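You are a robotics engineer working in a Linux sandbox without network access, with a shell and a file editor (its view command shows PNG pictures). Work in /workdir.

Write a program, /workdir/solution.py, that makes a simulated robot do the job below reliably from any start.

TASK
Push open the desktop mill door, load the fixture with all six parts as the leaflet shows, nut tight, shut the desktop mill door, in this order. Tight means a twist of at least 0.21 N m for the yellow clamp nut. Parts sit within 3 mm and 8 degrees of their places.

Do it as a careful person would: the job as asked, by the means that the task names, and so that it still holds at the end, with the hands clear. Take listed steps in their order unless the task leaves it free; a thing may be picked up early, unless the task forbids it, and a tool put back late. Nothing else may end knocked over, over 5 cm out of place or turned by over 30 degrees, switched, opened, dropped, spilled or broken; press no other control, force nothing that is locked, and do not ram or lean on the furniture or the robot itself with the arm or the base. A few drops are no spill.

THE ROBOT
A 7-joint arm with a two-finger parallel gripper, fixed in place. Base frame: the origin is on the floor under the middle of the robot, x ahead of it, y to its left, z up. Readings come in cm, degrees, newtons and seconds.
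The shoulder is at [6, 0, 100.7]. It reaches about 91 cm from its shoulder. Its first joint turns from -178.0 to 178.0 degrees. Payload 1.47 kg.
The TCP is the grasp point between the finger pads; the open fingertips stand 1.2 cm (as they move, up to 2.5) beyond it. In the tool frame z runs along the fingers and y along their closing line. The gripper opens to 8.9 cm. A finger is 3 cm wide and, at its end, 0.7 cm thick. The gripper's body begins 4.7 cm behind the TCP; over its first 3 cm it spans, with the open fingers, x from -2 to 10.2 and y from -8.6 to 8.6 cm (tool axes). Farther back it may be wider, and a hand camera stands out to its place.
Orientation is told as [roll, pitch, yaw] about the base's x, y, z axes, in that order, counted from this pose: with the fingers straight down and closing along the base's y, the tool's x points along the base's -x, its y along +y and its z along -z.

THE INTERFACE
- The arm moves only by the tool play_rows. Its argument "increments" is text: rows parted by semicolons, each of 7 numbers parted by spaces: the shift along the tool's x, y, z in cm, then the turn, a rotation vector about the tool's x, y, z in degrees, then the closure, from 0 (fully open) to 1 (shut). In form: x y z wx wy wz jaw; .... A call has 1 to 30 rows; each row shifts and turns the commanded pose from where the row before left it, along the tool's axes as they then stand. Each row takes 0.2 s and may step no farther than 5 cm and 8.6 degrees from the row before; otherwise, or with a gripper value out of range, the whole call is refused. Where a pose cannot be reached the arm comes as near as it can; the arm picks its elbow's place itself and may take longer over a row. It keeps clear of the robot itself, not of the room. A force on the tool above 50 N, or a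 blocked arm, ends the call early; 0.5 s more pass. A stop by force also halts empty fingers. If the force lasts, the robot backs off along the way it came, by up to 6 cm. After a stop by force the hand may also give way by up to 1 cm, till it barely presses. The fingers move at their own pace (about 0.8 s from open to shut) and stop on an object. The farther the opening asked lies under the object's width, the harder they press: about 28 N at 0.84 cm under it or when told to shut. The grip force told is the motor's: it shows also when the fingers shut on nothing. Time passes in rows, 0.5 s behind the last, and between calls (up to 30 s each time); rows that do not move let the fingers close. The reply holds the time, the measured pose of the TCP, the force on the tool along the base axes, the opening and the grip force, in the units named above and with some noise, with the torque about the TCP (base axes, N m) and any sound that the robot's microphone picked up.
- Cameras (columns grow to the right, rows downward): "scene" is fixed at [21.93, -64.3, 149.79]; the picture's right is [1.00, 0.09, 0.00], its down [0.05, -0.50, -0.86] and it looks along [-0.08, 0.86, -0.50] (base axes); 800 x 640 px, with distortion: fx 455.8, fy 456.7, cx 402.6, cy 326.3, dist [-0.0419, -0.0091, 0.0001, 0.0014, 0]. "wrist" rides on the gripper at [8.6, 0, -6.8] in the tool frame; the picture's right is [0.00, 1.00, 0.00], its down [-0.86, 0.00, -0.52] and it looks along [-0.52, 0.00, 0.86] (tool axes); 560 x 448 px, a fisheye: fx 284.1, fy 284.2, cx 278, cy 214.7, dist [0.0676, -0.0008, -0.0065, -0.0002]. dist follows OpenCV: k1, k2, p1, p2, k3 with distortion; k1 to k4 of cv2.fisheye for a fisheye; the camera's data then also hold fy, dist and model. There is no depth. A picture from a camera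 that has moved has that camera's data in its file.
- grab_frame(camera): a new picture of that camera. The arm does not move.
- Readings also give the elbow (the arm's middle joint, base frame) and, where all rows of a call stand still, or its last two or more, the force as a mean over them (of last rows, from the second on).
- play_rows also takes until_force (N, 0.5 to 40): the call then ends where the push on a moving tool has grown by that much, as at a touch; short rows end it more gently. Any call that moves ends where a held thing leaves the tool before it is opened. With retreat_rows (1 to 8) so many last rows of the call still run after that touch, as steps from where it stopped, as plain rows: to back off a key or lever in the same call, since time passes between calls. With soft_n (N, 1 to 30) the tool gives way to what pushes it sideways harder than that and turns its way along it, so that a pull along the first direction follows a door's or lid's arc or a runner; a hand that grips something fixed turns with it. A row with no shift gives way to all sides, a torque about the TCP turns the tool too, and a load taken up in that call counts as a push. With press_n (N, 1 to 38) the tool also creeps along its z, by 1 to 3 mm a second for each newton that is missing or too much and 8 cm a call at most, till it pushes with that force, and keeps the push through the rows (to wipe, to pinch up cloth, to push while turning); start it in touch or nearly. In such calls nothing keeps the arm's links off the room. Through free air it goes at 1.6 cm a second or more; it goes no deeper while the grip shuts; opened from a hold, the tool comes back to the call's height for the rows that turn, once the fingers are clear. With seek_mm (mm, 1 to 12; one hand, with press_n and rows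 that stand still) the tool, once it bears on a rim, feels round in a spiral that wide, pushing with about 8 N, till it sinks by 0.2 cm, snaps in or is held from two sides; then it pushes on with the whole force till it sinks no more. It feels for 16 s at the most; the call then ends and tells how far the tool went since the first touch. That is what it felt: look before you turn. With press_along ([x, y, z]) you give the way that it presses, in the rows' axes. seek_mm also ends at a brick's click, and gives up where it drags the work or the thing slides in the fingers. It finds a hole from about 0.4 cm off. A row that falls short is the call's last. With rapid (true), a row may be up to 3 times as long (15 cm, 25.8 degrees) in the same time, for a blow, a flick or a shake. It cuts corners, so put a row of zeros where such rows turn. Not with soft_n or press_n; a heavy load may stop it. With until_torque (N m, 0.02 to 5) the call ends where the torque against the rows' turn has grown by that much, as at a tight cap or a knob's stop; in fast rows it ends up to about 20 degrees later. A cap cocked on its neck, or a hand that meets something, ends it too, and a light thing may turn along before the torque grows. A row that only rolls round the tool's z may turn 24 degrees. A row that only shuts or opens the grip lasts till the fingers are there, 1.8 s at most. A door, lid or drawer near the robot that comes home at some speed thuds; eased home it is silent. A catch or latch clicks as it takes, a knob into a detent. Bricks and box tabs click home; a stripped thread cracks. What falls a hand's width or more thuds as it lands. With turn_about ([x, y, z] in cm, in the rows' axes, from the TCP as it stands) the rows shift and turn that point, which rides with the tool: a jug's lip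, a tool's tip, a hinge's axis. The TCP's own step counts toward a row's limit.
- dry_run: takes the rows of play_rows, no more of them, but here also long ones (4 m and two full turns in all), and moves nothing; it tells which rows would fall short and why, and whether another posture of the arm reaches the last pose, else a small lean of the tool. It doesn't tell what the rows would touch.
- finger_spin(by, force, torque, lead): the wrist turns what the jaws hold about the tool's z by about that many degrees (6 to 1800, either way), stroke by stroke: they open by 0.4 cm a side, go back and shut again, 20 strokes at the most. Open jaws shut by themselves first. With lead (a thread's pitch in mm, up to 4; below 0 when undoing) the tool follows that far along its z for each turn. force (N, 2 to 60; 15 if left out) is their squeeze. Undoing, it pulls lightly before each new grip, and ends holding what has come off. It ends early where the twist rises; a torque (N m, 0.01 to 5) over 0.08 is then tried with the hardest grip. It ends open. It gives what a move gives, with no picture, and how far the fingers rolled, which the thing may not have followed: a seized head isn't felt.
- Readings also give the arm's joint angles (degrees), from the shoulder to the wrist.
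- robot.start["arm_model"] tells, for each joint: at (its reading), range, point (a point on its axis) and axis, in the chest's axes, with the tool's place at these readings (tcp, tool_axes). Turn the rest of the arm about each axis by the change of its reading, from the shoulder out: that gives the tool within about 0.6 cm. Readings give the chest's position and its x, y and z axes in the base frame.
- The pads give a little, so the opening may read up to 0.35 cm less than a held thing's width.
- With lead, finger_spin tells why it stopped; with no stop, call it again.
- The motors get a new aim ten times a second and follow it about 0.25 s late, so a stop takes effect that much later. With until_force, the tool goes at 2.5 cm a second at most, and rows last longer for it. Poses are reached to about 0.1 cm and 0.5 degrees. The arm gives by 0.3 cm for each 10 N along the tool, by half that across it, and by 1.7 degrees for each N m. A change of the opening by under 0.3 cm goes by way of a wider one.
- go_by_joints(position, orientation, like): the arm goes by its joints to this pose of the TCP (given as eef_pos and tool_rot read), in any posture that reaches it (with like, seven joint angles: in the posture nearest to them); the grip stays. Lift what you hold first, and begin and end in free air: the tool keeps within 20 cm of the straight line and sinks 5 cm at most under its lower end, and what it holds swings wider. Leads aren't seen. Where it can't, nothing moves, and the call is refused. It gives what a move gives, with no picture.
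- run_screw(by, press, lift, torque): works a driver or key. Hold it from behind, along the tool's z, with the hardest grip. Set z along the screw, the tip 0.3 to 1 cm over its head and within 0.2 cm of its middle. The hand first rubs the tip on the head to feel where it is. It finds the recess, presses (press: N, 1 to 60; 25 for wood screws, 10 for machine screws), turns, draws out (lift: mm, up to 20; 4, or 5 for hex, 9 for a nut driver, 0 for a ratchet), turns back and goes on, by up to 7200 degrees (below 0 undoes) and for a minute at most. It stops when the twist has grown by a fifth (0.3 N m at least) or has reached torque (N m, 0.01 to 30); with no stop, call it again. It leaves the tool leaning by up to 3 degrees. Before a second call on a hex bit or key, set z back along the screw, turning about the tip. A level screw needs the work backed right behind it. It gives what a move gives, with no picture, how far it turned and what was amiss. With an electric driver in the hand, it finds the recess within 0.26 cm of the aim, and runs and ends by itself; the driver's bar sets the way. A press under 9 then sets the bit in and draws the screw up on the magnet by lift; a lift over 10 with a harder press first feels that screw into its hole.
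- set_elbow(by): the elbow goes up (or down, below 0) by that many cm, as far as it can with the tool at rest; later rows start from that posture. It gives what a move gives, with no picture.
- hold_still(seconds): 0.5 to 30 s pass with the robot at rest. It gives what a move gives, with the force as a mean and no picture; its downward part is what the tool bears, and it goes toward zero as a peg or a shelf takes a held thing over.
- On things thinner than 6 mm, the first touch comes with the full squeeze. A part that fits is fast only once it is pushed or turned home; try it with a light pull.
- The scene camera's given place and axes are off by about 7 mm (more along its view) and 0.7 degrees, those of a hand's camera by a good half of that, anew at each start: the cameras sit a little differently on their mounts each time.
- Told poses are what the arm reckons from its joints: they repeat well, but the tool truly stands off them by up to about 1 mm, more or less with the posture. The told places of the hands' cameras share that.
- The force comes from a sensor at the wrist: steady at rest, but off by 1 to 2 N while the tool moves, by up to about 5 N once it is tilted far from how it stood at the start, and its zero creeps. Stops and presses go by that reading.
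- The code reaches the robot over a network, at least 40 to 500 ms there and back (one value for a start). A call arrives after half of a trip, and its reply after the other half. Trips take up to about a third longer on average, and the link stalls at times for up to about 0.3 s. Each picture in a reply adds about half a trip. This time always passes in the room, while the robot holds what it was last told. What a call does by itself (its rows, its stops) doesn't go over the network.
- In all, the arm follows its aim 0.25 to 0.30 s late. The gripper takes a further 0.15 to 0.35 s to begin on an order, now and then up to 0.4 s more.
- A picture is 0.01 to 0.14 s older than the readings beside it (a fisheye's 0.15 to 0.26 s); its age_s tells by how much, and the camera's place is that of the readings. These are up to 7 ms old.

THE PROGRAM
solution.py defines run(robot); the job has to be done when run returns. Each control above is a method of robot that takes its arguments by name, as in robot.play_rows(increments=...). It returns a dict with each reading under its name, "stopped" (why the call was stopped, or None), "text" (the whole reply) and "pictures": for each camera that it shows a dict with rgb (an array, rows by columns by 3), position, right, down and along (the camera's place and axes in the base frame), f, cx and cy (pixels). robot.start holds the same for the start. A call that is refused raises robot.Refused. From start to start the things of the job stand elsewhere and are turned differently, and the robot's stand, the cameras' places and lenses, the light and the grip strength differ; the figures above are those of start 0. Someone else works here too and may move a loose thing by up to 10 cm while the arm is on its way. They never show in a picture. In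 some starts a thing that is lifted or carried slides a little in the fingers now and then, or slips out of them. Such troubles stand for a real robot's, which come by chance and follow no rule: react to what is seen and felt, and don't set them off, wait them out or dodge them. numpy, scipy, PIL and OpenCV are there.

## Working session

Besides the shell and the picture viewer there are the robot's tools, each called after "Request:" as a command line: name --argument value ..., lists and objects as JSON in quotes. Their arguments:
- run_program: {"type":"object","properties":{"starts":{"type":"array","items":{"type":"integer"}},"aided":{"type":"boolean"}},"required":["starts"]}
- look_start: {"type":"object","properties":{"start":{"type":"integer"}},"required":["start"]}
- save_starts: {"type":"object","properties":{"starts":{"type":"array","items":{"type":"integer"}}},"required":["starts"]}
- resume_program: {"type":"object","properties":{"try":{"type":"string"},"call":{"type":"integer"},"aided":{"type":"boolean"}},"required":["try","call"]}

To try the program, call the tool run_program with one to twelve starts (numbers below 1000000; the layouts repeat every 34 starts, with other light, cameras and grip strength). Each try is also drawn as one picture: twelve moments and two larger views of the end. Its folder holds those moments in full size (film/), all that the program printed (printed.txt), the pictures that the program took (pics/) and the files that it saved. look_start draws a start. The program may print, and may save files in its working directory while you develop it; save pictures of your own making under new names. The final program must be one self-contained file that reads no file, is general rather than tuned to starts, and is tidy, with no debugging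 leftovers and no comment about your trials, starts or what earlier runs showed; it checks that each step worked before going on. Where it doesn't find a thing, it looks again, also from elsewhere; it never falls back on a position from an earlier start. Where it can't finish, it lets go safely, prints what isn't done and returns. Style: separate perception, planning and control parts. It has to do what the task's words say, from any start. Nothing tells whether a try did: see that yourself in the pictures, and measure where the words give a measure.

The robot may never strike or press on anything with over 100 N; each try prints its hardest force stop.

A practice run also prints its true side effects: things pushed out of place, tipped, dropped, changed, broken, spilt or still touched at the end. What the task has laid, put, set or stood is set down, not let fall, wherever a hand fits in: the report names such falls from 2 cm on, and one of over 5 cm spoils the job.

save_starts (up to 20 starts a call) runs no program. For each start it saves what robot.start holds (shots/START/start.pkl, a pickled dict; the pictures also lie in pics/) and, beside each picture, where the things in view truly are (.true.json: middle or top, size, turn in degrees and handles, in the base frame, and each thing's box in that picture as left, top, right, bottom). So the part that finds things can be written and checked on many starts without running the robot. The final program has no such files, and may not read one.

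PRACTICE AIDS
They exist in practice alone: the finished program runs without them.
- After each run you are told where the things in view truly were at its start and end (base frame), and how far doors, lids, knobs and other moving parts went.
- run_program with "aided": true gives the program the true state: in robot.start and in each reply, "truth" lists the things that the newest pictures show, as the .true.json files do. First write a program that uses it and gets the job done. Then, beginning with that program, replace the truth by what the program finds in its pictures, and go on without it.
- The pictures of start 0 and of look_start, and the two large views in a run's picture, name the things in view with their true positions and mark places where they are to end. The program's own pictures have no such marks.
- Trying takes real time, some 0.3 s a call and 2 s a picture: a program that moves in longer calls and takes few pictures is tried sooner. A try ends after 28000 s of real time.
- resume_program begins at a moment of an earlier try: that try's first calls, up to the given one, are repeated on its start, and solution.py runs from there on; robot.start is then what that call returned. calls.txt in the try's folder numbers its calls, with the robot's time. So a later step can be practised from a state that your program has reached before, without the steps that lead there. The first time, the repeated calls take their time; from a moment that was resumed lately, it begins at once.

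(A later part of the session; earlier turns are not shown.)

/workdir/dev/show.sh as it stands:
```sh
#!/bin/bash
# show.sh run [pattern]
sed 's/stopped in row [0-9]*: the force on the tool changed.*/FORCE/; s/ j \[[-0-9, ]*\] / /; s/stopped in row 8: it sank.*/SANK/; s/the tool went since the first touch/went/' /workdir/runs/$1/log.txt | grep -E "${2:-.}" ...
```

Request:
resume_program --try "015_start71" --call 331

```text
start 71: the program ran to its end; ended at 631 s after 3 calls; force stops 0; side effects: none; picture: runs/016_start71/film.png
truly, at the start (base frame, cm): desktop mill door middle [44.5, -38.2, 91.0], slid to 0.0 (shut 0.0, open 31.0); red stop pin middle [0.9, -32.4, 75.6], turned -172.0 degrees; red stop pin middle [24.5, -25.8, 75.6], turned -117.0 degrees; brass blank middle [14.0, -37.5, 74.9], turned 24.0 degrees; brass blank middle [6.5, -26.2, 74.9], turned -23.0 degrees; blue clamp bar middle [4.0, -41.6, 74.6], turned -178.0 degrees; yellow clamp nut middle [-2.6, -28.2, 74.9], turned -83.0 degrees; stop pin holder middle [17.5, -28.0, 74.8], turned 180.0 degrees
truly, at the end (base frame, cm): desktop mill door middle [75.5, -38.3, 91.0], slid to 31.0 (shut 0.0, open 31.0); brass blank middle [13.1, -42.5, 74.9], turned 56.0 degrees; blue clamp bar middle [4.0, -41.6, 74.6], turned -178.0 degrees; yellow clamp nut middle [-2.6, -28.2, 74.9], turned -83.0 degrees; stop pin holder middle [17.5, -28.0, 74.8], turned 180.0 degrees; leaflet middle [-2.3, -68.6, 87.3], turned -171.0 degrees
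truly, parts that move: desktop mill door slides from 0 (shut) to 310 (open) mm: 0 at the start, 0 to 310 on the way, 310 at the end
[ 13.3  -42.88  82.72] [50.8, -85.3, -83.5, 107.0, 96.2, -94.8, -175.2]
None
[ 13.4  -42.68  86.54] [50.8, -79.8, -81.8, 105.6, 101.7, -94.9, -175.4] e: 0.1
joint angles: [50.8, -79.8, -81.8, 105.6, 101.7, -94.9, -175.4]
elbow: [-8.08, -25.49, 106.59]
out of reach, approached as far as the arm can: row 3 (row 3: joint 6, 7 at its end (1 is at the shoulder); short by 1.9 cm and 1.0 degrees)
joints allow a turn about the tool's z of: [360.0, 0.0]
chest position: [0.01, -0.01, 100.69]
chest axes: [[1.0, 0.0, 0.0], [0.0, 1.0, 0.0], [0.0, 0.0, 1.0]]
time_s: 630.7
eef_pos: [13.36, -42.66, 86.56]
tool_rot: [-0.1, 0.3, 99.8]
force: [0.6, 0.2, -0.2]
wrist_torque: [-0.04, 0.09, -0.01]
opening: 4.46
finger_force: 0.2
joint angles: [-70.5, 1.2, -9.8, 133.7, 0.4, 44.8, -0.4]
elbow: [7.09, -5.79, 129.9]
chest position: [0.01, -0.01, 100.69]
chest axes: [[1.0, 0.0, 0.0], [0.0, 1.0, 0.0], [0.0, 0.0, 1.0]]
```

```bash
cd /workdir; for r in 71 76; do echo == $r; dev/show.sh 015_start$r "Trouble|>|put/move|seek|squeeze" 230 | sed 's/ F \[.*\] Tz [-0-9.]* / /' | awk '/DROP/{p=1} p' | head -48; done
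```

```text
== 71
Trouble DROP left stop pin [ 0.7  2.4 14. ]
58 t105 put/_lu/squeeze/open [ 0.71  2.42 13.96] o 0.0  
Trouble: the stop pin has left the fingers
   > find_parts pin [-15.4 -20.5   2.2] 0; pin [0.7 5.6 6.6] 90
   > find_parts pin [-15.4 -20.5   2.2] 0; pin [0.7 5.6 6.6] 90; blank [-15.  -38.7   0.9] 0; blank [ -3.5 -31.1   0.9] 0; nut [-13.1 -47.6   1.2] 0; bar [  0.5 -41.1   0.6] 0
   > find_parts pin [0.7 5.7 6.6] 90; pin [-15.4 -20.5   2.2] 0; blank [-15.  -38.7   0.9] 0; blank [ -3.5 -31.1   0.9] 0; nut [-13.1 -47.6   1.2] 0; bar [  0.5 -41.1   0.6] 0
   > track_part stop pin q0.81 [-0.05 -0.06 -0.  ] [0.  0.  2.9] | est-true [ 0.32 -0.09  0.3 ] red stop pin tilt 76
83 t148 pick/squeeze/open [0.75 5.72 8.53] o 1.35  
   > fit_held q0.67 grip [0.1  0.   1.93] d [-0.01  0.    0.04] [ 0. -0.  0.] | est-true [-0.44  0.28  0.22] red stop pin tilt 76
92 t167 set_aside/put/move [  6.96 -30.03   3.27] o 1.35  
93 t168 set_aside/put/move [  6.99 -29.99   3.01] o 1.35  STOP FORCE
   > track_part stop pin q1.00 [-0.03 -0.   -0.  ] [-0.  0. -0.] | est-true [-0.11  0.02  0.6 ] red stop pin tilt 0
106 t192 pick/squeeze/open [-16.74 -20.01   4.17] o 1.39  
   > fit_held q0.75 grip [-1.05  0.    2.19] d [-0.01  0.   -0.02] [-0. -0. -0.] | est-true [-0.08 -0.08  0.6 ] red stop pin tilt 0
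115 t209 put/move [ 3.23  4.68 10.66] o 1.39  
116 t211 put/move [3.25 4.71 9.96] o 1.39  STOP FORCE
117 t214 put/seek [3.15 4.68 8.83] o 1.39 {'went': [-0.05, 0.09, -1.12]} STOP SANK
   > fit_seated stop pin q1.00 n1 [-0.   -0.   -0.02] [-0.1  0.  -0. ] | est-true [-0.12 -0.07  0.6 ] red stop pin tilt 0
   > track_part stop pin q1.00 [-0.11  0.11 -0.  ] [ 0.   0.  -0.6] | est-true [-0.44  0.33 -0.  ] red stop pin tilt 90
131 t240 pick/squeeze/open [  5.76 -31.26   2.64] o 1.35  
   > fit_held q0.82 grip [-0.88  0.    2.36] d [ 1.32 -0.   -1.09] [  0.  -57.5   0. ] | est-true [-0.16  1.48  0.91] red stop pin tilt 1
   > fit_held q0.52 grip [ 0.44 -0.    1.27] d [-0.02  0.    0.16] [ 0.  -0.2  0. ] | est-true [0.09 0.16 1.7 ] red stop pin tilt 57
146 t272 set_aside/put/move [  7.65 -30.74   3.86] o 1.35  
147 t273 set_aside/put/move [  7.73 -30.69   3.67] o 1.35  STOP FORCE
Trouble: the right stop pin did not go in
   > track_part stop pin q0.46 [-0.19  0.22 -0.  ] [-0. -0. -0.] | est-true [-0.02  0.44  1.5 ] red stop pin tilt 90
Trouble: the stop pin is not where it was
   > fit_seated stop pin q0.00 n0 [0. 0. 0.] [0. 0. 0.] | est-true [-0.12 -0.07  0.6 ] red stop pin tilt 0
   > find_parts pin [  7.7 -30.8   0.7] 90; nut [-13.  -47.6   1.2] 0; blank [-15.  -38.5   0.9] 0; blank [ -3.7 -31.    0.9] 0; bar [  0.5 -41.    0.6] 0
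   > fit_seated stop pin q0.00 n0 [0. 0. 0.] [0. 0. 0.] | est-true [-0.12 -0.07  0.6 ] red stop pin tilt 0
   > find_parts pin [  7.7 -30.7   0.7] 90; blank [ -3.7 -31.    0.9] 0; bar [  0.4 -41.    0.6] 0; nut [-13.  -47.6   1.2] 0; blank [-15.  -38.5   0.9] 0
   > track_part stop pin q1.00 [-0.    0.04  0.  ] [ 0.  -0.   0.4] | est-true [-0.57 -0.4   0.  ] red stop pin tilt 90
179 t341 pick/squeeze/open [  8.48 -31.7    3.03] o 1.35  
   > fit_held q0.88 grip [-0.72  0.    2.56] d [-0.02  0.    0.06] [ 0. -0. -0.] | est-true [-0.09 -0.04  0.53] red stop pin tilt 1
185 t353 set_aside/put/move [  4.72 -29.4    4.18] o 1.35  
186 t356 set_aside/put/move [  4.75 -29.46   3.51] o 1.35  STOP FORCE
   > track_part stop pin q0.97 [-0.02  0.03 -0.  ] [0. 0. 0.] | est-true [-0.05 -0.05  0.6 ] red stop pin tilt 0
197 t374 pick/squeeze/open [  7.22 -30.49   3.87] o 1.35  
   > fit_held q0.97 grip [0.53 0.   1.67] d [-0.03 -0.    0.1 ] [ 0. -0.  0.] | est-true [-0.12 -0.11  0.5 ] red stop pin tilt 0
206 t390 put/move [ 5.18 -4.39 10.34] o 1.35  
207 t394 put/move [ 5.19 -4.43  8.57] o 1.35  STOP FORCE
   > fit_seated stop pin q0.97 n1 [ 0.02 -0.01  0.01] [-0.1  0.1  0. ] | est-true [-0.12 -0.05  0.6 ] red stop pin tilt 0
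   > track_part brass blank q1.00 [-0.03 -0.05  0.  ] [ 0.   0.  -0.3] | est-true [-0.1  -0.05  0.01] brass blank tilt 0
221 t421 pick/squeeze/open [ -3.19 -30.82   3.  ] o 4.39  
Trouble DROP left blank [-20.  -15.9  11.9]
226 t435 put/_lu/squeeze/open [-19.94 -15.94  11.98] o 0.0  
Trouble: the brass blank has left the fingers
   > fit_seated stop pin q0.00 n0 [0. 0. 0.] [0. 0. 0.] | est-true [-0.12 -0.07  0.6 ] red stop pin tilt 0
== 76
Trouble DROP left stop pin [-2.3  0.8 14.1]
57 t122 put/_lu/squeeze/open [-2.41  0.81 14.04] o 0.0  
Trouble: the stop pin has left the fingers
   > find_parts pin [-0.   5.7  6.6] 90; blank [-17.3  -7.8   0.9] 0
   > find_parts pin [-0.   5.7  6.6] 90; blank [-17.2  -7.8   0.9] 0; pin [ -9.6 -46.7   2.2] 0; nut [-16.  -43.6   1.2] 0; blank [  2.  -35.7   0.9] 0; bar [ -3.  -22.1   0.6] 0
   > find_parts pin [-0.   5.8  6.6] 90; blank [-17.3  -7.8   0.9] 0; pin [ -9.6 -46.7   2.2] 0; nut [-16.  -43.6   1.2] 0; blank [  2.  -35.7   0.9] 0; bar [ -3.  -22.1   0.6] 0
   > track_part stop pin q0.95 [ 0.26  0.12 -0.  ] [ 0.   0.  -0.3] | est-true [ 0.83 -0.    0.4 ] red stop pin tilt 90
83 t174 pick/squeeze/open [-0.27  5.92  8.84] o 1.32  
   > fit_held q0.92 grip [0.13 0.   2.3 ] d [-0.02 -0.    0.12] [-0.  0.  0.] | est-true [0.6  0.42 0.31] red stop pin tilt 90
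92 t198 set_aside/put/move [  0.62 -48.32   3.58] o 1.32  
93 t199 set_aside/put/move [  0.62 -48.33   3.35] o 1.32  STOP FORCE
   > track_part stop pin q1.00 [-0.1  -0.07 -0.  ] [-0. -0.  0.] | est-true [ 0.05 -0.15  0.6 ] red stop pin tilt 0
102 t219 pick/squeeze/open [-10.07 -46.51   4.17] o 1.41  
   > fit_held q0.83 grip [-0.08  0.    2.01] d [-0.01 -0.    0.  ] [-0. -0.  0.] | est-true [ 0.12 -0.14  0.55] red stop pin tilt 0
112 t240 put/move [ 4.21  4.22 10.65] o 1.41  
113 t244 put/move [4.15 4.19 8.85] o 1.41  STOP FORCE
   > fit_seated stop pin q1.00 n1 [-0.    0.01 -0.09] [-0.  -0.1  0. ] | est-true [ 0.16 -0.08  0.6 ] red stop pin tilt 0
   > track_part stop pin q1.00 [ 0.07 -0.21 -0.  ] [-0.   0.  -0.1] | est-true [0.42 0.33 0.  ] red stop pin tilt 90
   > track_part stop pin q1.00 [-0.01 -0.03 -0.  ] [ 0.  -0.   0.4] | est-true [0.42 0.3  0.  ] red stop pin tilt 90
131 t290 pick/squeeze/open [  2.02 -47.41   3.01] o 1.36  
Trouble: the stop pin has left the fingers
   > fit_seated stop pin q0.00 n0 [0. 0. 0.] [0. 0. 0.] | est-true [ 0.16 -0.08  0.6 ] red stop pin tilt 0
   > find_parts pin [  3.  -47.4   0.7] 90; nut [-16.  -43.6   1.2] 0; blank [  2.  -35.7   0.9] 0; bar [ -3.1 -22.1   0.6] 0
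   > fit_seated stop pin q0.00 n0 [0. 0. 0.] [0. 0. 0.] | est-true [ 0.16 -0.08  0.6 ] red stop pin tilt 0
   > find_parts pin [  3.  -47.3   0.7] 90; nut [-16.  -43.5   1.2] 0; blank [  2.  -35.6   0.9] 0; bar [ -3.  -22.1   0.6] 0; blank [-17.   -7.4   0.9] 0
   > fit_seated stop pin q0.00 n0 [0. 0. 0.] [0. 0. 0.] | est-true [ 0.16 -0.08  0.6 ] red stop pin tilt 0
   > find_parts pin [  2.9 -47.3   0.7] 90; nut [-16.  -43.5   1.2] 0; blank [  1.9 -35.6   0.9] 0; bar [ -3.  -22.1   0.6] 0; blank [-17.   -7.4   0.9] 0
   > track_part stop pin q1.00 [-0.08  0.01 -0.  ] [ 0.  -0.  -0.3] | est-true [0.4  0.2  0.01] red stop pin tilt 90
161 t359 pick/squeeze/open [  3.36 -46.89   3.14] o 1.36  
Trouble DROP right stop pin [ -3.9 -50.1   7.9]
166 t372 set_aside/put/_lu/squeeze/open [ -3.95 -50.2    7.93] o 0.0  
Trouble: the stop pin has left the fingers
   > fit_seated stop pin q0.00 n0 [0. 0. 0.] [0. 0. 0.] | est-true [ 0.16 -0.08  0.6 ] red stop pin tilt 0
   > find_parts pin [ -6.7 -50.8   0.7] 90; blank [  1.9 -35.8   0.9] 0; nut [-16.1 -43.6   1.2] 0
   > fit_seated stop pin q0.00 n0 [0. 0. 0.] [0. 0. 0.] | est-true [ 0.16 -0.08  0.6 ] red stop pin tilt 0
   > find_parts pin [ -6.7 -50.8   0.7] 90; blank [  1.9 -35.7   0.9] 0; nut [-16.1 -43.6   1.2] 0; bar [ -3.  -22.2   0.6] 0
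   > fit_seated stop pin q1.00 n1 [ 0.   -0.    0.03] [-0. -0.  0.] | est-true [ 0.16 -0.08  0.6 ] red stop pin tilt 0
   > find_parts pin [ -6.7 -50.8   0.7] 90; blank [  1.9 -35.7   0.9] 0; nut [-16.1 -43.6   1.2] 0; bar [ -3.  -22.2   0.6] 0; blank [-17.1  -7.8   0.9] 0
   > fit_seated stop pin q1.00 n1 [ 0.   -0.    0.03] [-0. -0.  0.] | est-true [ 0.16 -0.08  0.6 ] red stop pin tilt 0
   > find_parts pin [ -6.6 -50.7   0.7] 90; blank [  1.9 -35.7   0.9] 0; nut [-16.1 -43.6   1.2] 0; bar [ -3.  -22.2   0.6] 0; blank [-17.1  -7.8   0.9] 0
   > track_part stop pin q1.00 [-0.02 -0.03 -0.  ] [ 0.  -0.   0.1] | est-true [-0.31 -0.66  0.01] red stop pin tilt 90
197 t430 pick/squeeze/open [ -7.56 -52.02   2.73] o 1.36  
   > fit_held q0.65 grip [-0.98  0.    2.37] d [ 0.    0.   -0.05] [ 0.  -0.1 -0. ] | est-true [-0.06 -0.05  0.65] red stop pin tilt 1
203 t445 set_aside/put/move [ -6.72 -47.07   4.32] o 1.36  
204 t447 set_aside/put/move [ -6.72 -46.98   3.73] o 1.36  STOP FORCE
Trouble: the right stop pin did not go in
   > track_part stop pin q1.00 [ 0.06  0.   -0.  ] [-0. -0.  0.] | est-true [ 0.02 -0.12  0.6 ] red stop pin tilt 0
213 t464 pick/squeeze/open [ -4.94 -47.95   3.92] o 1.41  
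```

```bash
cd /workdir; for r in 64; do echo == $r; dev/show.sh 015_start$r "Trouble|>|put/move|seek|squeeze|rise.*STOP" 210 | sed 's/ Tz [-0-9.]* / /' | grep -v " n0 " | awk '/DROP/{p=1} p' | head -90; done
```

```text
== 64
Trouble DROP left stop pin [-7.  -1.1 14.7]
61 t123 put/_lu/squeeze/open [-7.   -1.13 14.69] F [0.3, 0.0, 0.1] o 0.0  
Trouble: the stop pin has left the fingers
   > find_parts pin [-7.  -1.2  5.7] 0; nut [-17.  -11.5   1.2] 0
   > find_parts pin [-7.  -1.2  5.7] 0; nut [-17.  -11.5   1.2] 0; pin [-10.1 -37.7   2.2] 0; blank [  1.9 -21.9   0.9] 0; blank [  8.5 -33.3   0.9] 0; bar [-14.7 -37.9   0.6] 0
   > track_part stop pin q1.00 [-0.05  0.03 -0.  ] [-0. -0.  0.] | est-true [-0.   -0.01  0.6 ] red stop pin tilt 0
83 t159 pick/squeeze/open [-6.97 -1.12  7.45] F [0.2, 0.1, -0.3] o 1.4  
   > fit_held q0.94 grip [0.04 0.   1.75] d [-0.01 -0.    0.  ] [-0.  0.  0.] | est-true [-0.04  0.03  0.66] red stop pin tilt 1
91 t174 put/move [ 4.63  4.3  10.42] F [-0.1, 0.3, -0.2] o 1.4  
92 t178 put/move [4.61 4.33 8.68] F [0.2, -0.2, 0.6] o 1.4  STOP FORCE
   > fit_seated stop pin q1.00 n1 [0.01 0.02 0.06] [ 0.  -0.1 -0. ] | est-true [ 0.02 -0.01  0.6 ] red stop pin tilt 0
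   > track_part stop pin q1.00 [-0.    0.07 -0.  ] [-0. -0. -0.] | est-true [ 0.   -0.03  0.6 ] red stop pin tilt 0
105 t200 pick/squeeze/open [-10.1  -37.71   3.88] F [0.2, -0.1, 0.0] o 1.4  
Trouble DROP right stop pin [-20.   -8.9  10.1]
110 t211 put/_lu/squeeze/open [-19.98  -8.98  10.08] F [0.1, 0.2, 0.1] o 0.0  
Trouble: the stop pin has left the fingers
   > find_parts pin [-21.   -4.6   0.7] 90; nut [-16.8 -11.5   1.2] 0; bar [-14.7 -37.8   0.6] 0; blank [  8.6 -33.    0.9] 0; blank [  2.  -21.9   0.9] 0
   > fit_seated stop pin q0.50 n2 [ 0.   -0.01  0.06] [ 0. -0.  0.] | est-true [ 0.02 -0.01  0.6 ] red stop pin tilt 0
   > find_parts pin [-21.   -4.7   0.7] 90; nut [-16.9 -11.5   1.2] 0; bar [-14.7 -37.8   0.6] 0; blank [  8.6 -33.1   0.9] 0; blank [  2.  -21.9   0.9] 0
   > track_part stop pin q1.00 [-0.03 -0.02 -0.  ] [-0. -0.  1.] | est-true [-0.07  0.56  0.  ] red stop pin tilt 90
140 t275 pick/squeeze/open [-21.45  -3.15   2.78] F [-1.5, -0.4, -0.7] o 1.35  
   > fit_held q0.81 grip [-0.99  0.    2.45] d [-0.01  0.   -0.05] [ 0. -0. -0.] | est-true [ 0.09 -0.02  0.63] red stop pin tilt 0
146 t292 put/move [ 2.52 -4.31 10.38] F [-0.6, -0.9, -1.1] o 1.35  
147 t296 put/move [ 2.53 -4.3   8.53] F [-0.8, -1.1, -0.7] o 1.35  STOP FORCE
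   > fit_seated stop pin q1.00 n1 [0.   0.   0.02] [-0. -0. -0.] | est-true [-0.01 -0.01  0.6 ] red stop pin tilt 0
   > track_part brass blank q1.00 [-0.19  0.01  0.  ] [ 0.   0.  -0.1] | est-true [-0.05  0.03  0.01] brass blank tilt 0
161 t324 pick/squeeze/open [  8.54 -33.01   3.27] F [-0.7, -0.7, -0.3] o 4.4  
Trouble DROP left blank [-18.1 -27.9  10. ]
167 t341 put/_lu/squeeze/open [-17.95 -28.03  10.01] F [0.2, -0.2, -0.4] o 0.0  
Trouble: the brass blank has left the fingers
   > find_parts blank [-16.2 -28.7   1.5] 13; blank [  1.9 -21.9   0.9] 0; bar [-14.8 -38.    0.6] 0
   > fit_seated stop pin q1.00 n1 [ 0.   -0.01 -0.03] [-0. -0.  0.] | est-true [ 0.02 -0.01  0.6 ] red stop pin tilt 0
   > fit_seated stop pin q1.00 n1 [ 0.   -0.04 -0.05] [ 0. -0. -0.] | est-true [-0.01 -0.01  0.6 ] red stop pin tilt 0
   > find_parts blank [-16.2 -28.7   1.7] 13; blank [  1.9 -21.9   0.9] 0; bar [-14.8 -38.    0.6] 0; nut [-16.9 -11.6   1.2] 0
   > fit_seated stop pin q1.00 n1 [ 0.   -0.01 -0.03] [-0. -0.  0.] | est-true [ 0.02 -0.01  0.6 ] red stop pin tilt 0
   > fit_seated stop pin q1.00 n1 [ 0.   -0.04 -0.05] [ 0. -0. -0.] | est-true [-0.01 -0.01  0.6 ] red stop pin tilt 0
   > find_parts nut [-16.9 -11.6   1.2] 0; blank [-16.2 -28.7   1.8] 14; blank [  1.9 -21.9   0.9] 0; bar [-14.8 -37.9   0.6] 0
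   > track_part brass blank q0.99 [-0.02  0.06 -0.  ] [ 0.  -0.  -0.6] | est-true [-0.   -0.04  0.07] brass blank tilt 15
195 t384 pick/squeeze/open [-17.58 -27.54   3.57] F [0.0, -0.5, -0.5] o 4.45  
   > fit_held q0.93 grip [-1.4   0.    2.09] d [ 0.   -0.   -0.02] [-0.   0.3  0.1] | est-true [ 0.02 -0.01  0.09] brass blank tilt 3
205 t404 put/move [-1.4   4.31  9.46] F [0.3, -0.3, -4.2] o 4.45  
206 t406 put/move [-1.35  4.33  8.66] F [0.1, -0.6, -2.9] o 4.45  STOP FORCE
   > fit_seated brass blank q1.00 n1 [ 0.1  -0.08  0.03] [ 0.1 -0.2 -0.3] | est-true [0.02 0.11 0.  ] brass blank tilt 0
   > track_part brass blank q1.00 [0.02 0.16 0.  ] [0.  0.  0.4] | est-true [-0.    0.06  0.  ] brass blank tilt 0
221 t439 pick/squeeze/open [  1.55 -24.24   3.26] F [0.9, -0.3, -0.3] o 4.4  
   > fit_held q0.99 grip [-2.07  0.    2.76] d [ 0.02 -0.   -0.01] [-0.  -0.3  0. ] | est-true [ 0.13 -0.05 -0.  ] brass blank tilt 0
232 t469 put/move [-2.51 -4.27  9.75] F [0.4, -0.4, -4.7] o 4.4  
233 t472 put/move [-2.47 -4.25  8.77] F [1.1, -0.8, -2.9] o 4.4  STOP FORCE
   > fit_seated brass blank q0.99 n1 [0.14 0.03 0.01] [-0.3  0.9 -0.2] | est-true [ 0.09 -0.09  0.  ] brass blank tilt 0
   > track_part clamp bar q1.00 [ 0.02  0.06 -0.  ] [ 0.   0.  -0.2] | est-true [ 0.03 -0.04  0.01] blue clamp bar tilt 0
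246 t496 pick/squeeze/open [-14.74 -37.89   2.83] F [1.0, -0.1, -0.3] o 2.8  
   > fit_held q0.79 grip [0.08 0.   2.22] d [ 0.02  0.   -0.01] [ 0.  -0.6  0.1] | est-true [0.03 0.01 0.1 ] blue clamp bar tilt 0
253 t509 put/move [ 0.07 -0.03 13.38] F [0.7, 0.0, -2.5] o 2.8  
254 t514 put/move [ 0.04 -0.09 10.63] F [0.4, -0.3, -2.1] o 2.8  STOP FORCE
   > fit_seated clamp bar q0.99 n1 [0.01 0.04 0.04] [-0.   0.2 -0. ] | est-true [ 0.   -0.09  0.  ] blue clamp bar tilt 0
   > track_part clamp nut q1.00 [-0.03  0.1   0.  ] [ 0. -0. -0.] | est-true [ 0.01 -0.02  0.31] yellow clamp nut tilt 0
266 t536 pick/squeeze/open [-16.92 -11.5    2.87] F [0.1, -0.1, -0.4] o 3.2  
Trouble DROP clamp nut [-1.9 -1.2 15.9]
271 t545 put/_lu/squeeze/open [-1.84 -1.26 15.92] F [0.4, -0.1, -0.6] o 0.0  
Trouble: the clamp nut has left the fingers
   > fit_seated stop pin q0.94 n2 [ 0.01 -0.04  0.01] [ 0. -0. -0.] | est-true [ 0.02 -0.01  0.6 ] red stop pin tilt 0
   > fit_seated stop pin q1.00 n2 [-0.03 -0.04  0.08] [-0. -0.  0.] | est-true [-0.01 -0.01  0.6 ] red stop pin tilt 0
   > fit_seated brass blank q0.97 n2 [ 0.07 -0.1   0.19] [ 0.1 -1.  -0.3] | est-true [0.02 0.11 0.  ] brass blank tilt 0
   > fit_seated brass blank q0.92 n2 [-0.02 -0.03  0.22] [-0.7 -1.   0.2] | est-true [ 0.09 -0.09  0.  ] brass blank tilt 0
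   > fit_seated clamp bar q1.00 n2 [0.05 0.01 0.14] [-0.2 -0.5 -0. ] | est-true [ 0.   -0.09  0.  ] blue clamp bar tilt 0
   > find_parts 
   > fit_seated stop pin q0.94 n2 [ 0.01 -0.04  0.01] [ 0. -0. -0.] | est-true [ 0.02 -0.01  0.6 ] red stop pin tilt 0
   > fit_seated stop pin q1.00 n2 [-0.03 -0.04  0.08] [-0. -0.  0.] | est-true [-0.01 -0.01  0.6 ] red stop pin tilt 0
   > fit_seated brass blank q0.97 n2 [ 0.07 -0.1   0.19] [ 0.1 -1.  -0.3] | est-true [0.02 0.11 0.  ] brass blank tilt 0
   > fit_seated brass blank q0.83 n3 [-0.01 -0.03  0.21] [-0.7 -1.3  0.2] | est-true [ 0.09 -0.09  0.  ] brass blank tilt 0
   > fit_seated clamp bar q1.00 n2 [0.05 0.01 0.14] [-0.2 -0.5 -0. ] | est-true [ 0.   -0.09  0.  ] blue clamp bar tilt 0
   > find_parts 
   > fit_seated stop pin q0.94 n2 [ 0.01 -0.04  0.01] [ 0. -0. -0.] | est-true [ 0.02 -0.01  0.6 ] red stop pin tilt 0
   > fit_seated stop pin q1.00 n2 [-0.03 -0.04  0.08] [-0. -0.  0.] | est-true [-0.01 -0.01  0.6 ] red stop pin tilt 0
   > fit_seated brass blank q0.97 n2 [ 0.07 -0.1   0.19] [ 0.1 -1.  -0.3] | est-true [0.02 0.11 0.  ] brass blank tilt 0
   > fit_seated brass blank q0.83 n3 [-0.01 -0.03  0.21] [-0.7 -1.3  0.2] | est-true [ 0.09 -0.09  0.  ] brass blank tilt 0
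   > fit_seated clamp bar q1.00 n2 [0.05 0.01 0.14] [-0.2 -0.5 -0. ] | est-true [ 0.   -0.09  0.  ] blue clamp bar tilt 0
   > find_parts 
   > fit_seated stop pin q0.94 n2 [ 0.01 -0.04  0.01] [ 0. -0. -0.] | est-true [ 0.02 -0.01  0.6 ] red stop pin tilt 0
   > fit_seated stop pin q1.00 n2 [-0.03 -0.04  0.08] [-0. -0.  0.] | est-true [-0.01 -0.01  0.6 ] red stop pin tilt 0
   > fit_seated brass blank q0.97 n2 [ 0.07 -0.1   0.19] [ 0.1 -1.  -0.3] | est-true [0.02 0.11 0.  ] brass blank tilt 0
   > fit_seated brass blank q0.83 n3 [-0.01 -0.03  0.21] [-0.7 -1.3  0.2] | est-true [ 0.09 -0.09  0.  ] brass blank tilt 0
   > fit_seated clamp bar q1.00 n3 [0.06 0.   0.09] [-0.2 -1.3 -0. ] | est-true [ 0.   -0.09  0.  ] blue clamp bar tilt 0
   > find_parts 
   > fit_seated stop pin q0.94 n2 [ 0.01 -0.04  0.01] [ 0. -0. -0.] | est-true [ 0.02 -0.01  0.6 ] red stop pin tilt 0
   > fit_seated stop pin q1.00 n2 [-0.03 -0.04  0.08] [-0. -0.  0.] | est-true [-0.01 -0.01  0.6 ] red stop pin tilt 0
   > fit_seated brass blank q0.97 n2 [ 0.07 -0.1   0.19] [ 0.1 -1.  -0.3] | est-true [0.02 0.11 0.  ] brass blank tilt 0
   > fit_seated brass blank q0.83 n3 [-0.01 -0.03  0.21] [-0.7 -1.3  0.2] | est-true [ 0.09 -0.09  0.  ] brass blank tilt 0
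   > fit_seated clamp bar q1.00 n3 [0.06 0.   0.09] [-0.2 -1.3 -0. ] | est-true [ 0.   -0.09  0.  ] blue clamp bar tilt 0
   > find_parts 
```

```bash
cd /workdir; dev/show.sh 015_start64 "Trouble|>|put/move|seek|squeeze|rise.*STOP" 170 | sed 's/ Tz [-0-9.]* / /' | grep -v " n0 " | awk '/DROP clamp nut/{p=1} p' | awk '!s[$0]++' | sed -n 12,60p; echo == 67;  dev/show.sh 015_start67 "Trouble|>|put/move|seek|squeeze|rise.*STOP" 190 | sed 's/ F \[.*\] Tz [-0-9.]* / /' | grep -v " n0 " | awk '/DROP/{p=1} p' | awk '!s[$0]++' | head -70
```

```text
Trouble: no clamp nut is found that can be grasped
   > fit_seated brass blank q0.96 n1 [0.21 0.19 0.08] [-0.   0.2  1.7] | est-true [ 0.09 -0.09  0.  ] brass blank tilt 0
   > fit_seated stop pin q1.00 n1 [ 0.01 -0.03 -0.01] [ 0.  0. -0.] | est-true [ 0.02 -0.01  0.6 ] red stop pin tilt 0
   > fit_seated stop pin q1.00 n1 [-0.01 -0.03  0.04] [ 0. -0.  0.] | est-true [-0.01 -0.01  0.6 ] red stop pin tilt 0
   > fit_seated brass blank q1.00 n1 [ 0.22 -0.01 -0.02] [ 0.1 -0.1 -0.1] | est-true [0.02 0.11 0.  ] brass blank tilt 0
   > fit_seated brass blank q0.90 n2 [ 0.08 -0.01  0.14] [ 0.4 -0.3  0.3] | est-true [ 0.09 -0.09  0.  ] brass blank tilt 0
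   > fit_seated clamp bar q1.00 n1 [0.09 0.01 0.03] [ 0.  -0.   0.1] | est-true [ 0.   -0.09  0.  ] blue clamp bar tilt 0
   > fit_seated stop pin q0.98 n2 [ 0.02 -0.05 -0.05] [ 0.  0. -0.] | est-true [ 0.02 -0.01  0.6 ] red stop pin tilt 0
   > fit_seated stop pin q1.00 n2 [-0.02 -0.05  0.03] [ 0. -0.  0.] | est-true [-0.01 -0.01  0.6 ] red stop pin tilt 0
   > fit_seated brass blank q0.99 n2 [ 0.15 -0.06  0.01] [ 0.1  0.2 -0.2] | est-true [0.02 0.11 0.  ] brass blank tilt 0
   > fit_seated brass blank q0.93 n3 [-0.01 -0.04  0.21] [-0.1 -0.5 -0.1] | est-true [ 0.09 -0.09  0.  ] brass blank tilt 0
   > fit_seated clamp bar q1.00 n2 [ 0.07 -0.02  0.06] [-0.2 -0.  -0.1] | est-true [ 0.   -0.09  0.  ] blue clamp bar tilt 0
   > fit_seated brass blank q0.90 n3 [ 0.13 -0.08  0.08] [0.5 0.2 0. ] | est-true [0.02 0.11 0.  ] brass blank tilt 0
   > fit_seated clamp bar q1.00 n3 [ 0.08 -0.02  0.03] [-0.1 -0.7 -0. ] | est-true [ 0.   -0.09  0.  ] blue clamp bar tilt 0
   > fit_seated brass blank q0.93 n1 [ 0.11 -0.19 -0.02] [0.4 0.6 0.7] | est-true [ 0.09 -0.09  0.  ] brass blank tilt 0
   > fit_seated stop pin q1.00 n1 [ 0.   -0.02 -0.01] [ 0.1  0.  -0. ] | est-true [-0.01 -0.01  0.6 ] red stop pin tilt 0
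   > fit_seated brass blank q0.72 n1 [ 0.17 -0.03  0.02] [-0.1  0.1 -0.3] | est-true [0.02 0.11 0.  ] brass blank tilt 0
   > fit_seated brass blank q0.85 n2 [ 0.16 -0.05 -0.02] [ 0.   1.3 -0.2] | est-true [ 0.09 -0.09  0.  ] brass blank tilt 0
   > fit_seated clamp bar q0.97 n1 [ 0.03 -0.01 -0.02] [-0.1 -0.6  0.2] | est-true [ 0.   -0.09  0.  ] blue clamp bar tilt 0
   > fit_seated stop pin q1.00 n1 [-0.01 -0.02  0.11] [ 0.1 -0.   0. ] | est-true [ 0.02 -0.01  0.6 ] red stop pin tilt 0
   > fit_seated stop pin q1.00 n2 [-0.03 -0.04  0.04] [0.1 0.  0. ] | est-true [-0.01 -0.01  0.6 ] red stop pin tilt 0
   > fit_seated brass blank q0.86 n2 [ 0.05 -0.15  0.12] [-0.5  0.8 -0.4] | est-true [0.02 0.11 0.  ] brass blank tilt 0
   > fit_seated brass blank q0.84 n3 [ 0.   -0.04  0.09] [ 0.5  0.9 -0.3] | est-true [ 0.09 -0.09  0.  ] brass blank tilt 0
   > fit_seated clamp bar q0.98 n2 [ 0.06 -0.03 -0.04] [-0.1 -1.   0. ] | est-true [ 0.   -0.09  0.  ] blue clamp bar tilt 0
   > fit_seated stop pin q0.96 n3 [-0.04 -0.04  0.05] [-0.  0. -0.] | est-true [-0.01 -0.01  0.6 ] red stop pin tilt 0
   > fit_seated brass blank q0.87 n3 [ 0.02 -0.12  0.15] [-0.1  0.7 -0.3] | est-true [0.02 0.11 0.  ] brass blank tilt 0
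   > fit_seated brass blank q0.87 n4 [-0.04 -0.01  0.16] [-0.1  0.9 -0.2] | est-true [ 0.09 -0.09  0.  ] brass blank tilt 0
   > fit_seated clamp bar q0.97 n3 [0.01 0.   0.05] [-0.2 -0.4  0. ] | est-true [ 0.   -0.09  0.  ] blue clamp bar tilt 0
   > fit_seated brass blank q0.87 n4 [ 0.02 -0.13  0.15] [-0.1  0.7 -0.3] | est-true [0.02 0.11 0.  ] brass blank tilt 0
   > fit_seated stop pin q0.94 n4 [-0.02 -0.05  0.01] [0.1 0.1 0. ] | est-true [-0.01 -0.01  0.6 ] red stop pin tilt 0
   > fit_seated brass blank q0.95 n1 [ 0.09 -0.14 -0.02] [0.4 0.5 0.7] | est-true [ 0.09 -0.09  0.  ] brass blank tilt 0
   > fit_seated clamp bar q1.00 n1 [ 0.05 -0.04  0.02] [ 0.1 -0.2 -1.9] | est-true [ 0.   -0.09  0.  ] blue clamp bar tilt 0
   > fit_seated stop pin q1.00 n1 [ 0.   -0.02  0.03] [ 0.  0. -0.] | est-true [ 0.02 -0.01  0.6 ] red stop pin tilt 0
   > fit_seated stop pin q1.00 n1 [-0.01 -0.02  0.07] [-0.  0. -0.] | est-true [-0.01 -0.01  0.6 ] red stop pin tilt 0
   > fit_seated brass blank q0.95 n1 [ 0.21 -0.07 -0.03] [-0.4  0.  -0.2] | est-true [0.02 0.11 0.  ] brass blank tilt 0
   > fit_seated brass blank q0.88 n2 [ 0.17 -0.12 -0.15] [ 0.1 -0.3 -0.1] | est-true [ 0.09 -0.09  0.  ] brass blank tilt 0
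   > fit_seated clamp bar q1.00 n2 [0.1  0.02 0.01] [ 0.2 -0.5  0.1] | est-true [ 0.   -0.09  0.  ] blue clamp bar tilt 0
   > fit_seated stop pin q0.97 n2 [ 0.01 -0.03  0.01] [ 0.  0. -0.] | est-true [ 0.02 -0.01  0.6 ] red stop pin tilt 0
   > fit_seated stop pin q1.00 n2 [-0.02 -0.03  0.08] [-0. -0.  0.] | est-true [-0.01 -0.01  0.6 ] red stop pin tilt 0
   > fit_seated brass blank q0.98 n2 [ 0.09 -0.07  0.17] [ 0.  -0.9 -0.3] | est-true [0.02 0.11 0.  ] brass blank tilt 0
   > fit_seated brass blank q0.82 n3 [ 0.   -0.03  0.13] [-0.5 -1.1  0.2] | est-true [ 0.09 -0.09  0.  ] brass blank tilt 0
   > fit_seated clamp bar q0.99 n3 [0.07 0.02 0.07] [-0.1 -1.2  0. ] | est-true [ 0.   -0.09  0.  ] blue clamp bar tilt 0
   > fit_seated brass blank q0.86 n1 [0.23 0.2  0.09] [-0.1  0.1  0.8] | est-true [ 0.09 -0.09  0.  ] brass blank tilt 0
   > fit_seated stop pin q1.00 n1 [ 0.01 -0.02  0.  ] [0. 0. 0.] | est-true [ 0.02 -0.01  0.6 ] red stop pin tilt 0
   > fit_seated stop pin q1.00 n1 [-0.01 -0.02  0.04] [ 0. -0. -0.] | est-true [-0.01 -0.01  0.6 ] red stop pin tilt 0
   > fit_seated brass blank q1.00 n1 [ 0.22 -0.01 -0.02] [ 0.1 -0.1 -0.2] | est-true [0.02 0.11 0.  ] brass blank tilt 0
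   > fit_seated clamp bar q1.00 n1 [0.09 0.02 0.04] [ 0.1 -0.  -0.1] | est-true [ 0.   -0.09  0.  ] blue clamp bar tilt 0
   > find_parts blank [-0.  -4.3  6.8] 0
   > fit_seated stop pin q1.00 n2 [ 0.02 -0.04 -0.03] [0. 0. 0.] | est-true [ 0.02 -0.01  0.6 ] red stop pin tilt 0
== 67
Trouble DROP left stop pin [-20.1 -10.4  14.3]
58 t118 put/_lu/squeeze/open [-20.04 -10.45  14.32] o 0.0  
Trouble: the stop pin has left the fingers
   > find_parts pin [-20.7 -13.1   0.7] 90; pin [ -3.7 -28.1   2.2] 0; nut [-17.6 -38.6   1.2] 0; blank [  8.3 -38.5   0.9] 0; blank [  1.2 -22.2   0.9] 0; bar [  9.3 -25.8   0.6] 0
   > find_parts pin [-20.6 -13.1   0.7] 90; pin [ -3.7 -28.1   2.2] 0; blank [  8.3 -38.5   0.9] 0; nut [-17.5 -38.6   1.2] 0; blank [  1.2 -22.2   0.9] 0; bar [  9.3 -25.8   0.6] 0
   > track_part stop pin q1.00 [ 0.04 -0.06 -0.  ] [ 0. -0.  0.] | est-true [-0.19  0.03  0.59] red stop pin tilt 0
87 t170 pick/squeeze/open [ -3.66 -28.15   3.81] o 1.36  
   > fit_held q0.71 grip [0.01 0.   1.62] d [-0.03  0.    0.03] [ 0. -0.  0.] | est-true [-0.12  0.06  0.58] red stop pin tilt 0
97 t190 put/move [ 4.64  4.34 10.3 ] o 1.36  
98 t193 put/move [4.56 4.38 9.59] o 1.36  STOP FORCE
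99 t199 put/seek [4.43 4.3  8.46] o 1.36 {'went': [-0.15, -0.09, -1.12]} STOP SANK
   > fit_seated stop pin q1.00 n1 [-0.01 -0.03 -0.21] [-0.1  0.   0. ] | est-true [-0.05  0.04  0.6 ] red stop pin tilt 0
   > track_part stop pin q0.90 [ 0.09  0.1  -0.  ] [ 0.  -0.  -0.5] | est-true [-0.17 -0.51 -0.01] red stop pin tilt 90
111 t222 pick/squeeze/open [-20.42 -13.04   2.75] o 1.36  
Trouble DROP right stop pin [ -2.  -48.    7.8]
116 t237 set_aside/put/_lu/squeeze/open [ -2.06 -48.05   7.79] o 0.0  
   > find_parts pin [ -2.2 -47.9   0.7] 90; nut [-17.3 -38.6   1.6] 90; blank [  1.3 -22.1   0.9] 0; blank [  8.4 -38.5   0.9] 0; bar [  9.4 -25.7   0.6] 0
   > find_parts pin [ -2.2 -48.    0.7] 90; nut [-17.6 -38.6   1.2] 0; blank [  8.4 -38.6   0.9] 0; bar [  9.4 -25.8   0.6] 0; blank [  1.3 -22.1   0.9] 0
   > find_parts pin [ -2.2 -48.    0.7] 90; nut [-17.5 -38.7   1.2] 0; blank [  8.4 -38.6   0.9] 0; blank [  1.2 -22.3   0.9] 0; bar [  9.4 -25.8   0.6] 0
   > track_part stop pin q0.85 [ 0.15 -0.01 -0.  ] [-0.  -0.  -1.2] | est-true [-0.44  0.1  -0.01] red stop pin tilt 90
149 t322 pick/squeeze/open [ -2.01 -47.97   2.7 ] o 1.39  
   > fit_held q0.76 grip [-0.02  0.    2.01] d [-0.02 -0.    0.  ] [ 0.  0. -0.] | est-true [ 0.03  0.52 -0.08] red stop pin tilt 89
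154 t333 set_aside/put/move [ -1.96 -48.     3.33] o 1.39  
155 t335 set_aside/put/move [ -1.97 -48.03   2.65] o 1.39  STOP FORCE
   > track_part stop pin q1.00 [ 0.04  0.02 -0.  ] [-0.   0.  -0.4] | est-true [ 0.03  0.5  -0.  ] red stop pin tilt 90
164 t353 pick/squeeze/open [ -1.9  -46.37   2.69] o 1.39  
   > fit_held q0.78 grip [-0.93  0.    2.39] d [ 1.26 -0.   -1.19] [ -0.  -55.6  -0. ] | est-true [-1.81  0.1   0.84] red stop pin tilt 1
   > fit_held q0.98 grip [ 0.33 -0.    1.2 ] d [-1.66  0.    1.6 ] [ 0.  59.6 -0. ] | est-true [-0.06 -0.61 -0.29] red stop pin tilt 55
   > fit_held q0.68 grip [-1.33 -0.    2.8 ] d [-0.   -0.   -0.11] [-0.  -0.1  0. ] | est-true [ 0.17 -0.35  0.43] red stop pin tilt 4
182 t400 set_aside/put/move [ -3.28 -45.68   4.31] o 1.39  
183 t402 set_aside/put/move [ -3.38 -45.66   3.54] o 1.39  STOP FORCE
Trouble: the right stop pin did not go in
   > track_part stop pin q1.00 [-0.34  0.32 -0.  ] [ 0. -0. -0.] | est-true [-0.15  0.1   0.6 ] red stop pin tilt 0
192 t419 pick/squeeze/open [ -2.31 -47.72   3.83] o 1.39  
   > fit_held q0.73 grip [0.05 0.   1.63] d [-0.03  0.    0.07] [ 0. -0.  0.] | est-true [-0.16  0.09  0.47] red stop pin tilt 0
199 t436 put/move [ 4.63 -4.24 10.31] o 1.39  
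200 t438 put/move [ 4.61 -4.25  9.61] o 1.39  STOP FORCE
201 t442 put/seek [ 4.56 -4.33  8.48] o 1.39 {'went': [-0.07, -0.09, -1.12]} STOP SANK
   > fit_seated stop pin q1.00 n1 [ 0.    0.01 -0.15] [-0.1 -0.1 -0. ] | est-true [-0.09  0.04  0.6 ] red stop pin tilt 0
   > track_part brass blank q1.00 [ 0.18  0.   -0.  ] [ 0.  -0.  -0.2] | est-true [ 0.02  0.05 -0.01] brass blank tilt 0
215 t473 pick/squeeze/open [  9.04 -38.4    3.03] o 4.4  
Trouble DROP left blank [-16.4  -6.7  11.7]
221 t490 put/_lu/squeeze/open [-16.35  -6.65  11.75] o 0.0  
Trouble: the brass blank has left the fingers
   > fit_seated stop pin q0.75 n1 [-0.    0.03 -0.09] [-0. -0.  0.] | est-true [-0.09  0.04  0.6 ] red stop pin tilt 0
   > find_parts nut [-17.5 -38.9   0.6] 180; blank [  1.3 -22.2   0.9] 0; bar [  9.4 -25.8   0.6] 0
   > find_parts nut [-17.5 -38.6   1.2] 0; blank [  1.3 -22.2   0.9] 0; bar [  9.5 -25.7   0.6] 0
   > fit_seated stop pin q0.78 n2 [-0.01  0.02 -0.19] [ 0.  -0.1 -0. ] | est-true [-0.05  0.04  0.6 ] red stop pin tilt 0
   > fit_seated stop pin q0.90 n2 [ 0.    0.05 -0.11] [-0.1  0.1 -0. ] | est-true [-0.09  0.04  0.6 ] red stop pin tilt 0
   > find_parts nut [-17.5 -38.6   1.2] 0; blank [  1.4 -22.2   0.9] 0; bar [  9.5 -25.8   0.6] 0
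   > fit_seated stop pin q0.92 n3 [ 0.03  0.04 -0.14] [-0.2  0.1  0. ] | est-true [-0.09  0.04  0.6 ] red stop pin tilt 0
   > find_parts nut [-17.6 -38.6   1.2] 0; blank [  1.4 -22.2   0.9] 0; bar [  9.5 -25.8   0.6] 0
   > fit_seated stop pin q0.86 n4 [ 0.02  0.04 -0.13] [-0.1  0.1  0. ] | est-true [-0.09  0.04  0.6 ] red stop pin tilt 0
   > find_parts nut [-17.6 -38.6   1.2] 0; blank [  1.3 -22.3   0.9] 0; bar [  9.5 -25.8   0.6] 0
   > track_part brass blank q0.00 [0. 0. 0.] [0. 0. 0.] | est-true [ 5.94  0.09 -0.01] brass blank tilt 0
Trouble: the brass blank is not where it was
   > find_parts nut [-17.5 -38.7   1.2] 0; blank [ -4.7 -22.3   0.9] 0; bar [  9.6 -25.9   0.6] 0
   > find_parts nut [-17.5 -38.7   1.2] 0; blank [ -4.7 -22.4   0.9] 0; bar [  9.5 -25.9   0.6] 0
   > find_parts nut [-17.5 -38.6   1.2] 0; blank [ -4.7 -22.3   0.9] 0; bar [  9.5 -25.8   0.6] 0
   > fit_seated stop pin q0.92 n1 [-0.    0.02 -0.37] [ 0. -0.  0.] | est-true [-0.05  0.04  0.6 ] red stop pin tilt 0
   > fit_seated stop pin q1.00 n1 [-0.   -0.   -0.22] [ 0. -0.  0.] | est-true [-0.09  0.04  0.6 ] red stop pin tilt 0
   > find_parts pin [4.4 4.3 6.9] 180; nut [-17.5 -38.6   1.2] 0; blank [ -4.7 -22.3   0.9] 0; bar [  9.5 -25.8   0.6] 0
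   > fit_seated stop pin q1.00 n2 [ 0.03  0.01 -0.22] [-0. -0. -0.] | est-true [-0.09  0.04  0.6 ] red stop pin tilt 0
   > fit_seated stop pin q1.00 n4 [ 0.03  0.01 -0.16] [-0.   0.1 -0. ] | est-true [-0.09  0.04  0.6 ] red stop pin tilt 0
   > find_parts pin [4.5 4.3 6.9] 180; nut [-17.5 -38.6   1.2] 0; blank [ -4.7 -22.3   0.9] 0; bar [  9.5 -25.8   0.6] 0
   > track_part stop pin q1.00 [-0.06  0.01 -0.  ] [ 0. -0.  0.] | est-true [-0.22  0.08  0.59] red stop pin tilt 0
319 t714 pick/squeeze/open [4.35 4.36 9.6 ] o 1.39  
   > fit_held q0.89 grip [-0.09  0.    2.71] d [-0.02 -0.01  0.05] [-0. -0.  0.] | est-true [-0.14  0.09  0.62] red stop pin tilt 0
329 t737 set_aside/put/move [  6.96 -47.93   4.93] o 1.39  STOP FORCE
330 t738 set_aside/put/move [  7.01 -47.88   4.93] o 1.39  STOP FORCE
```

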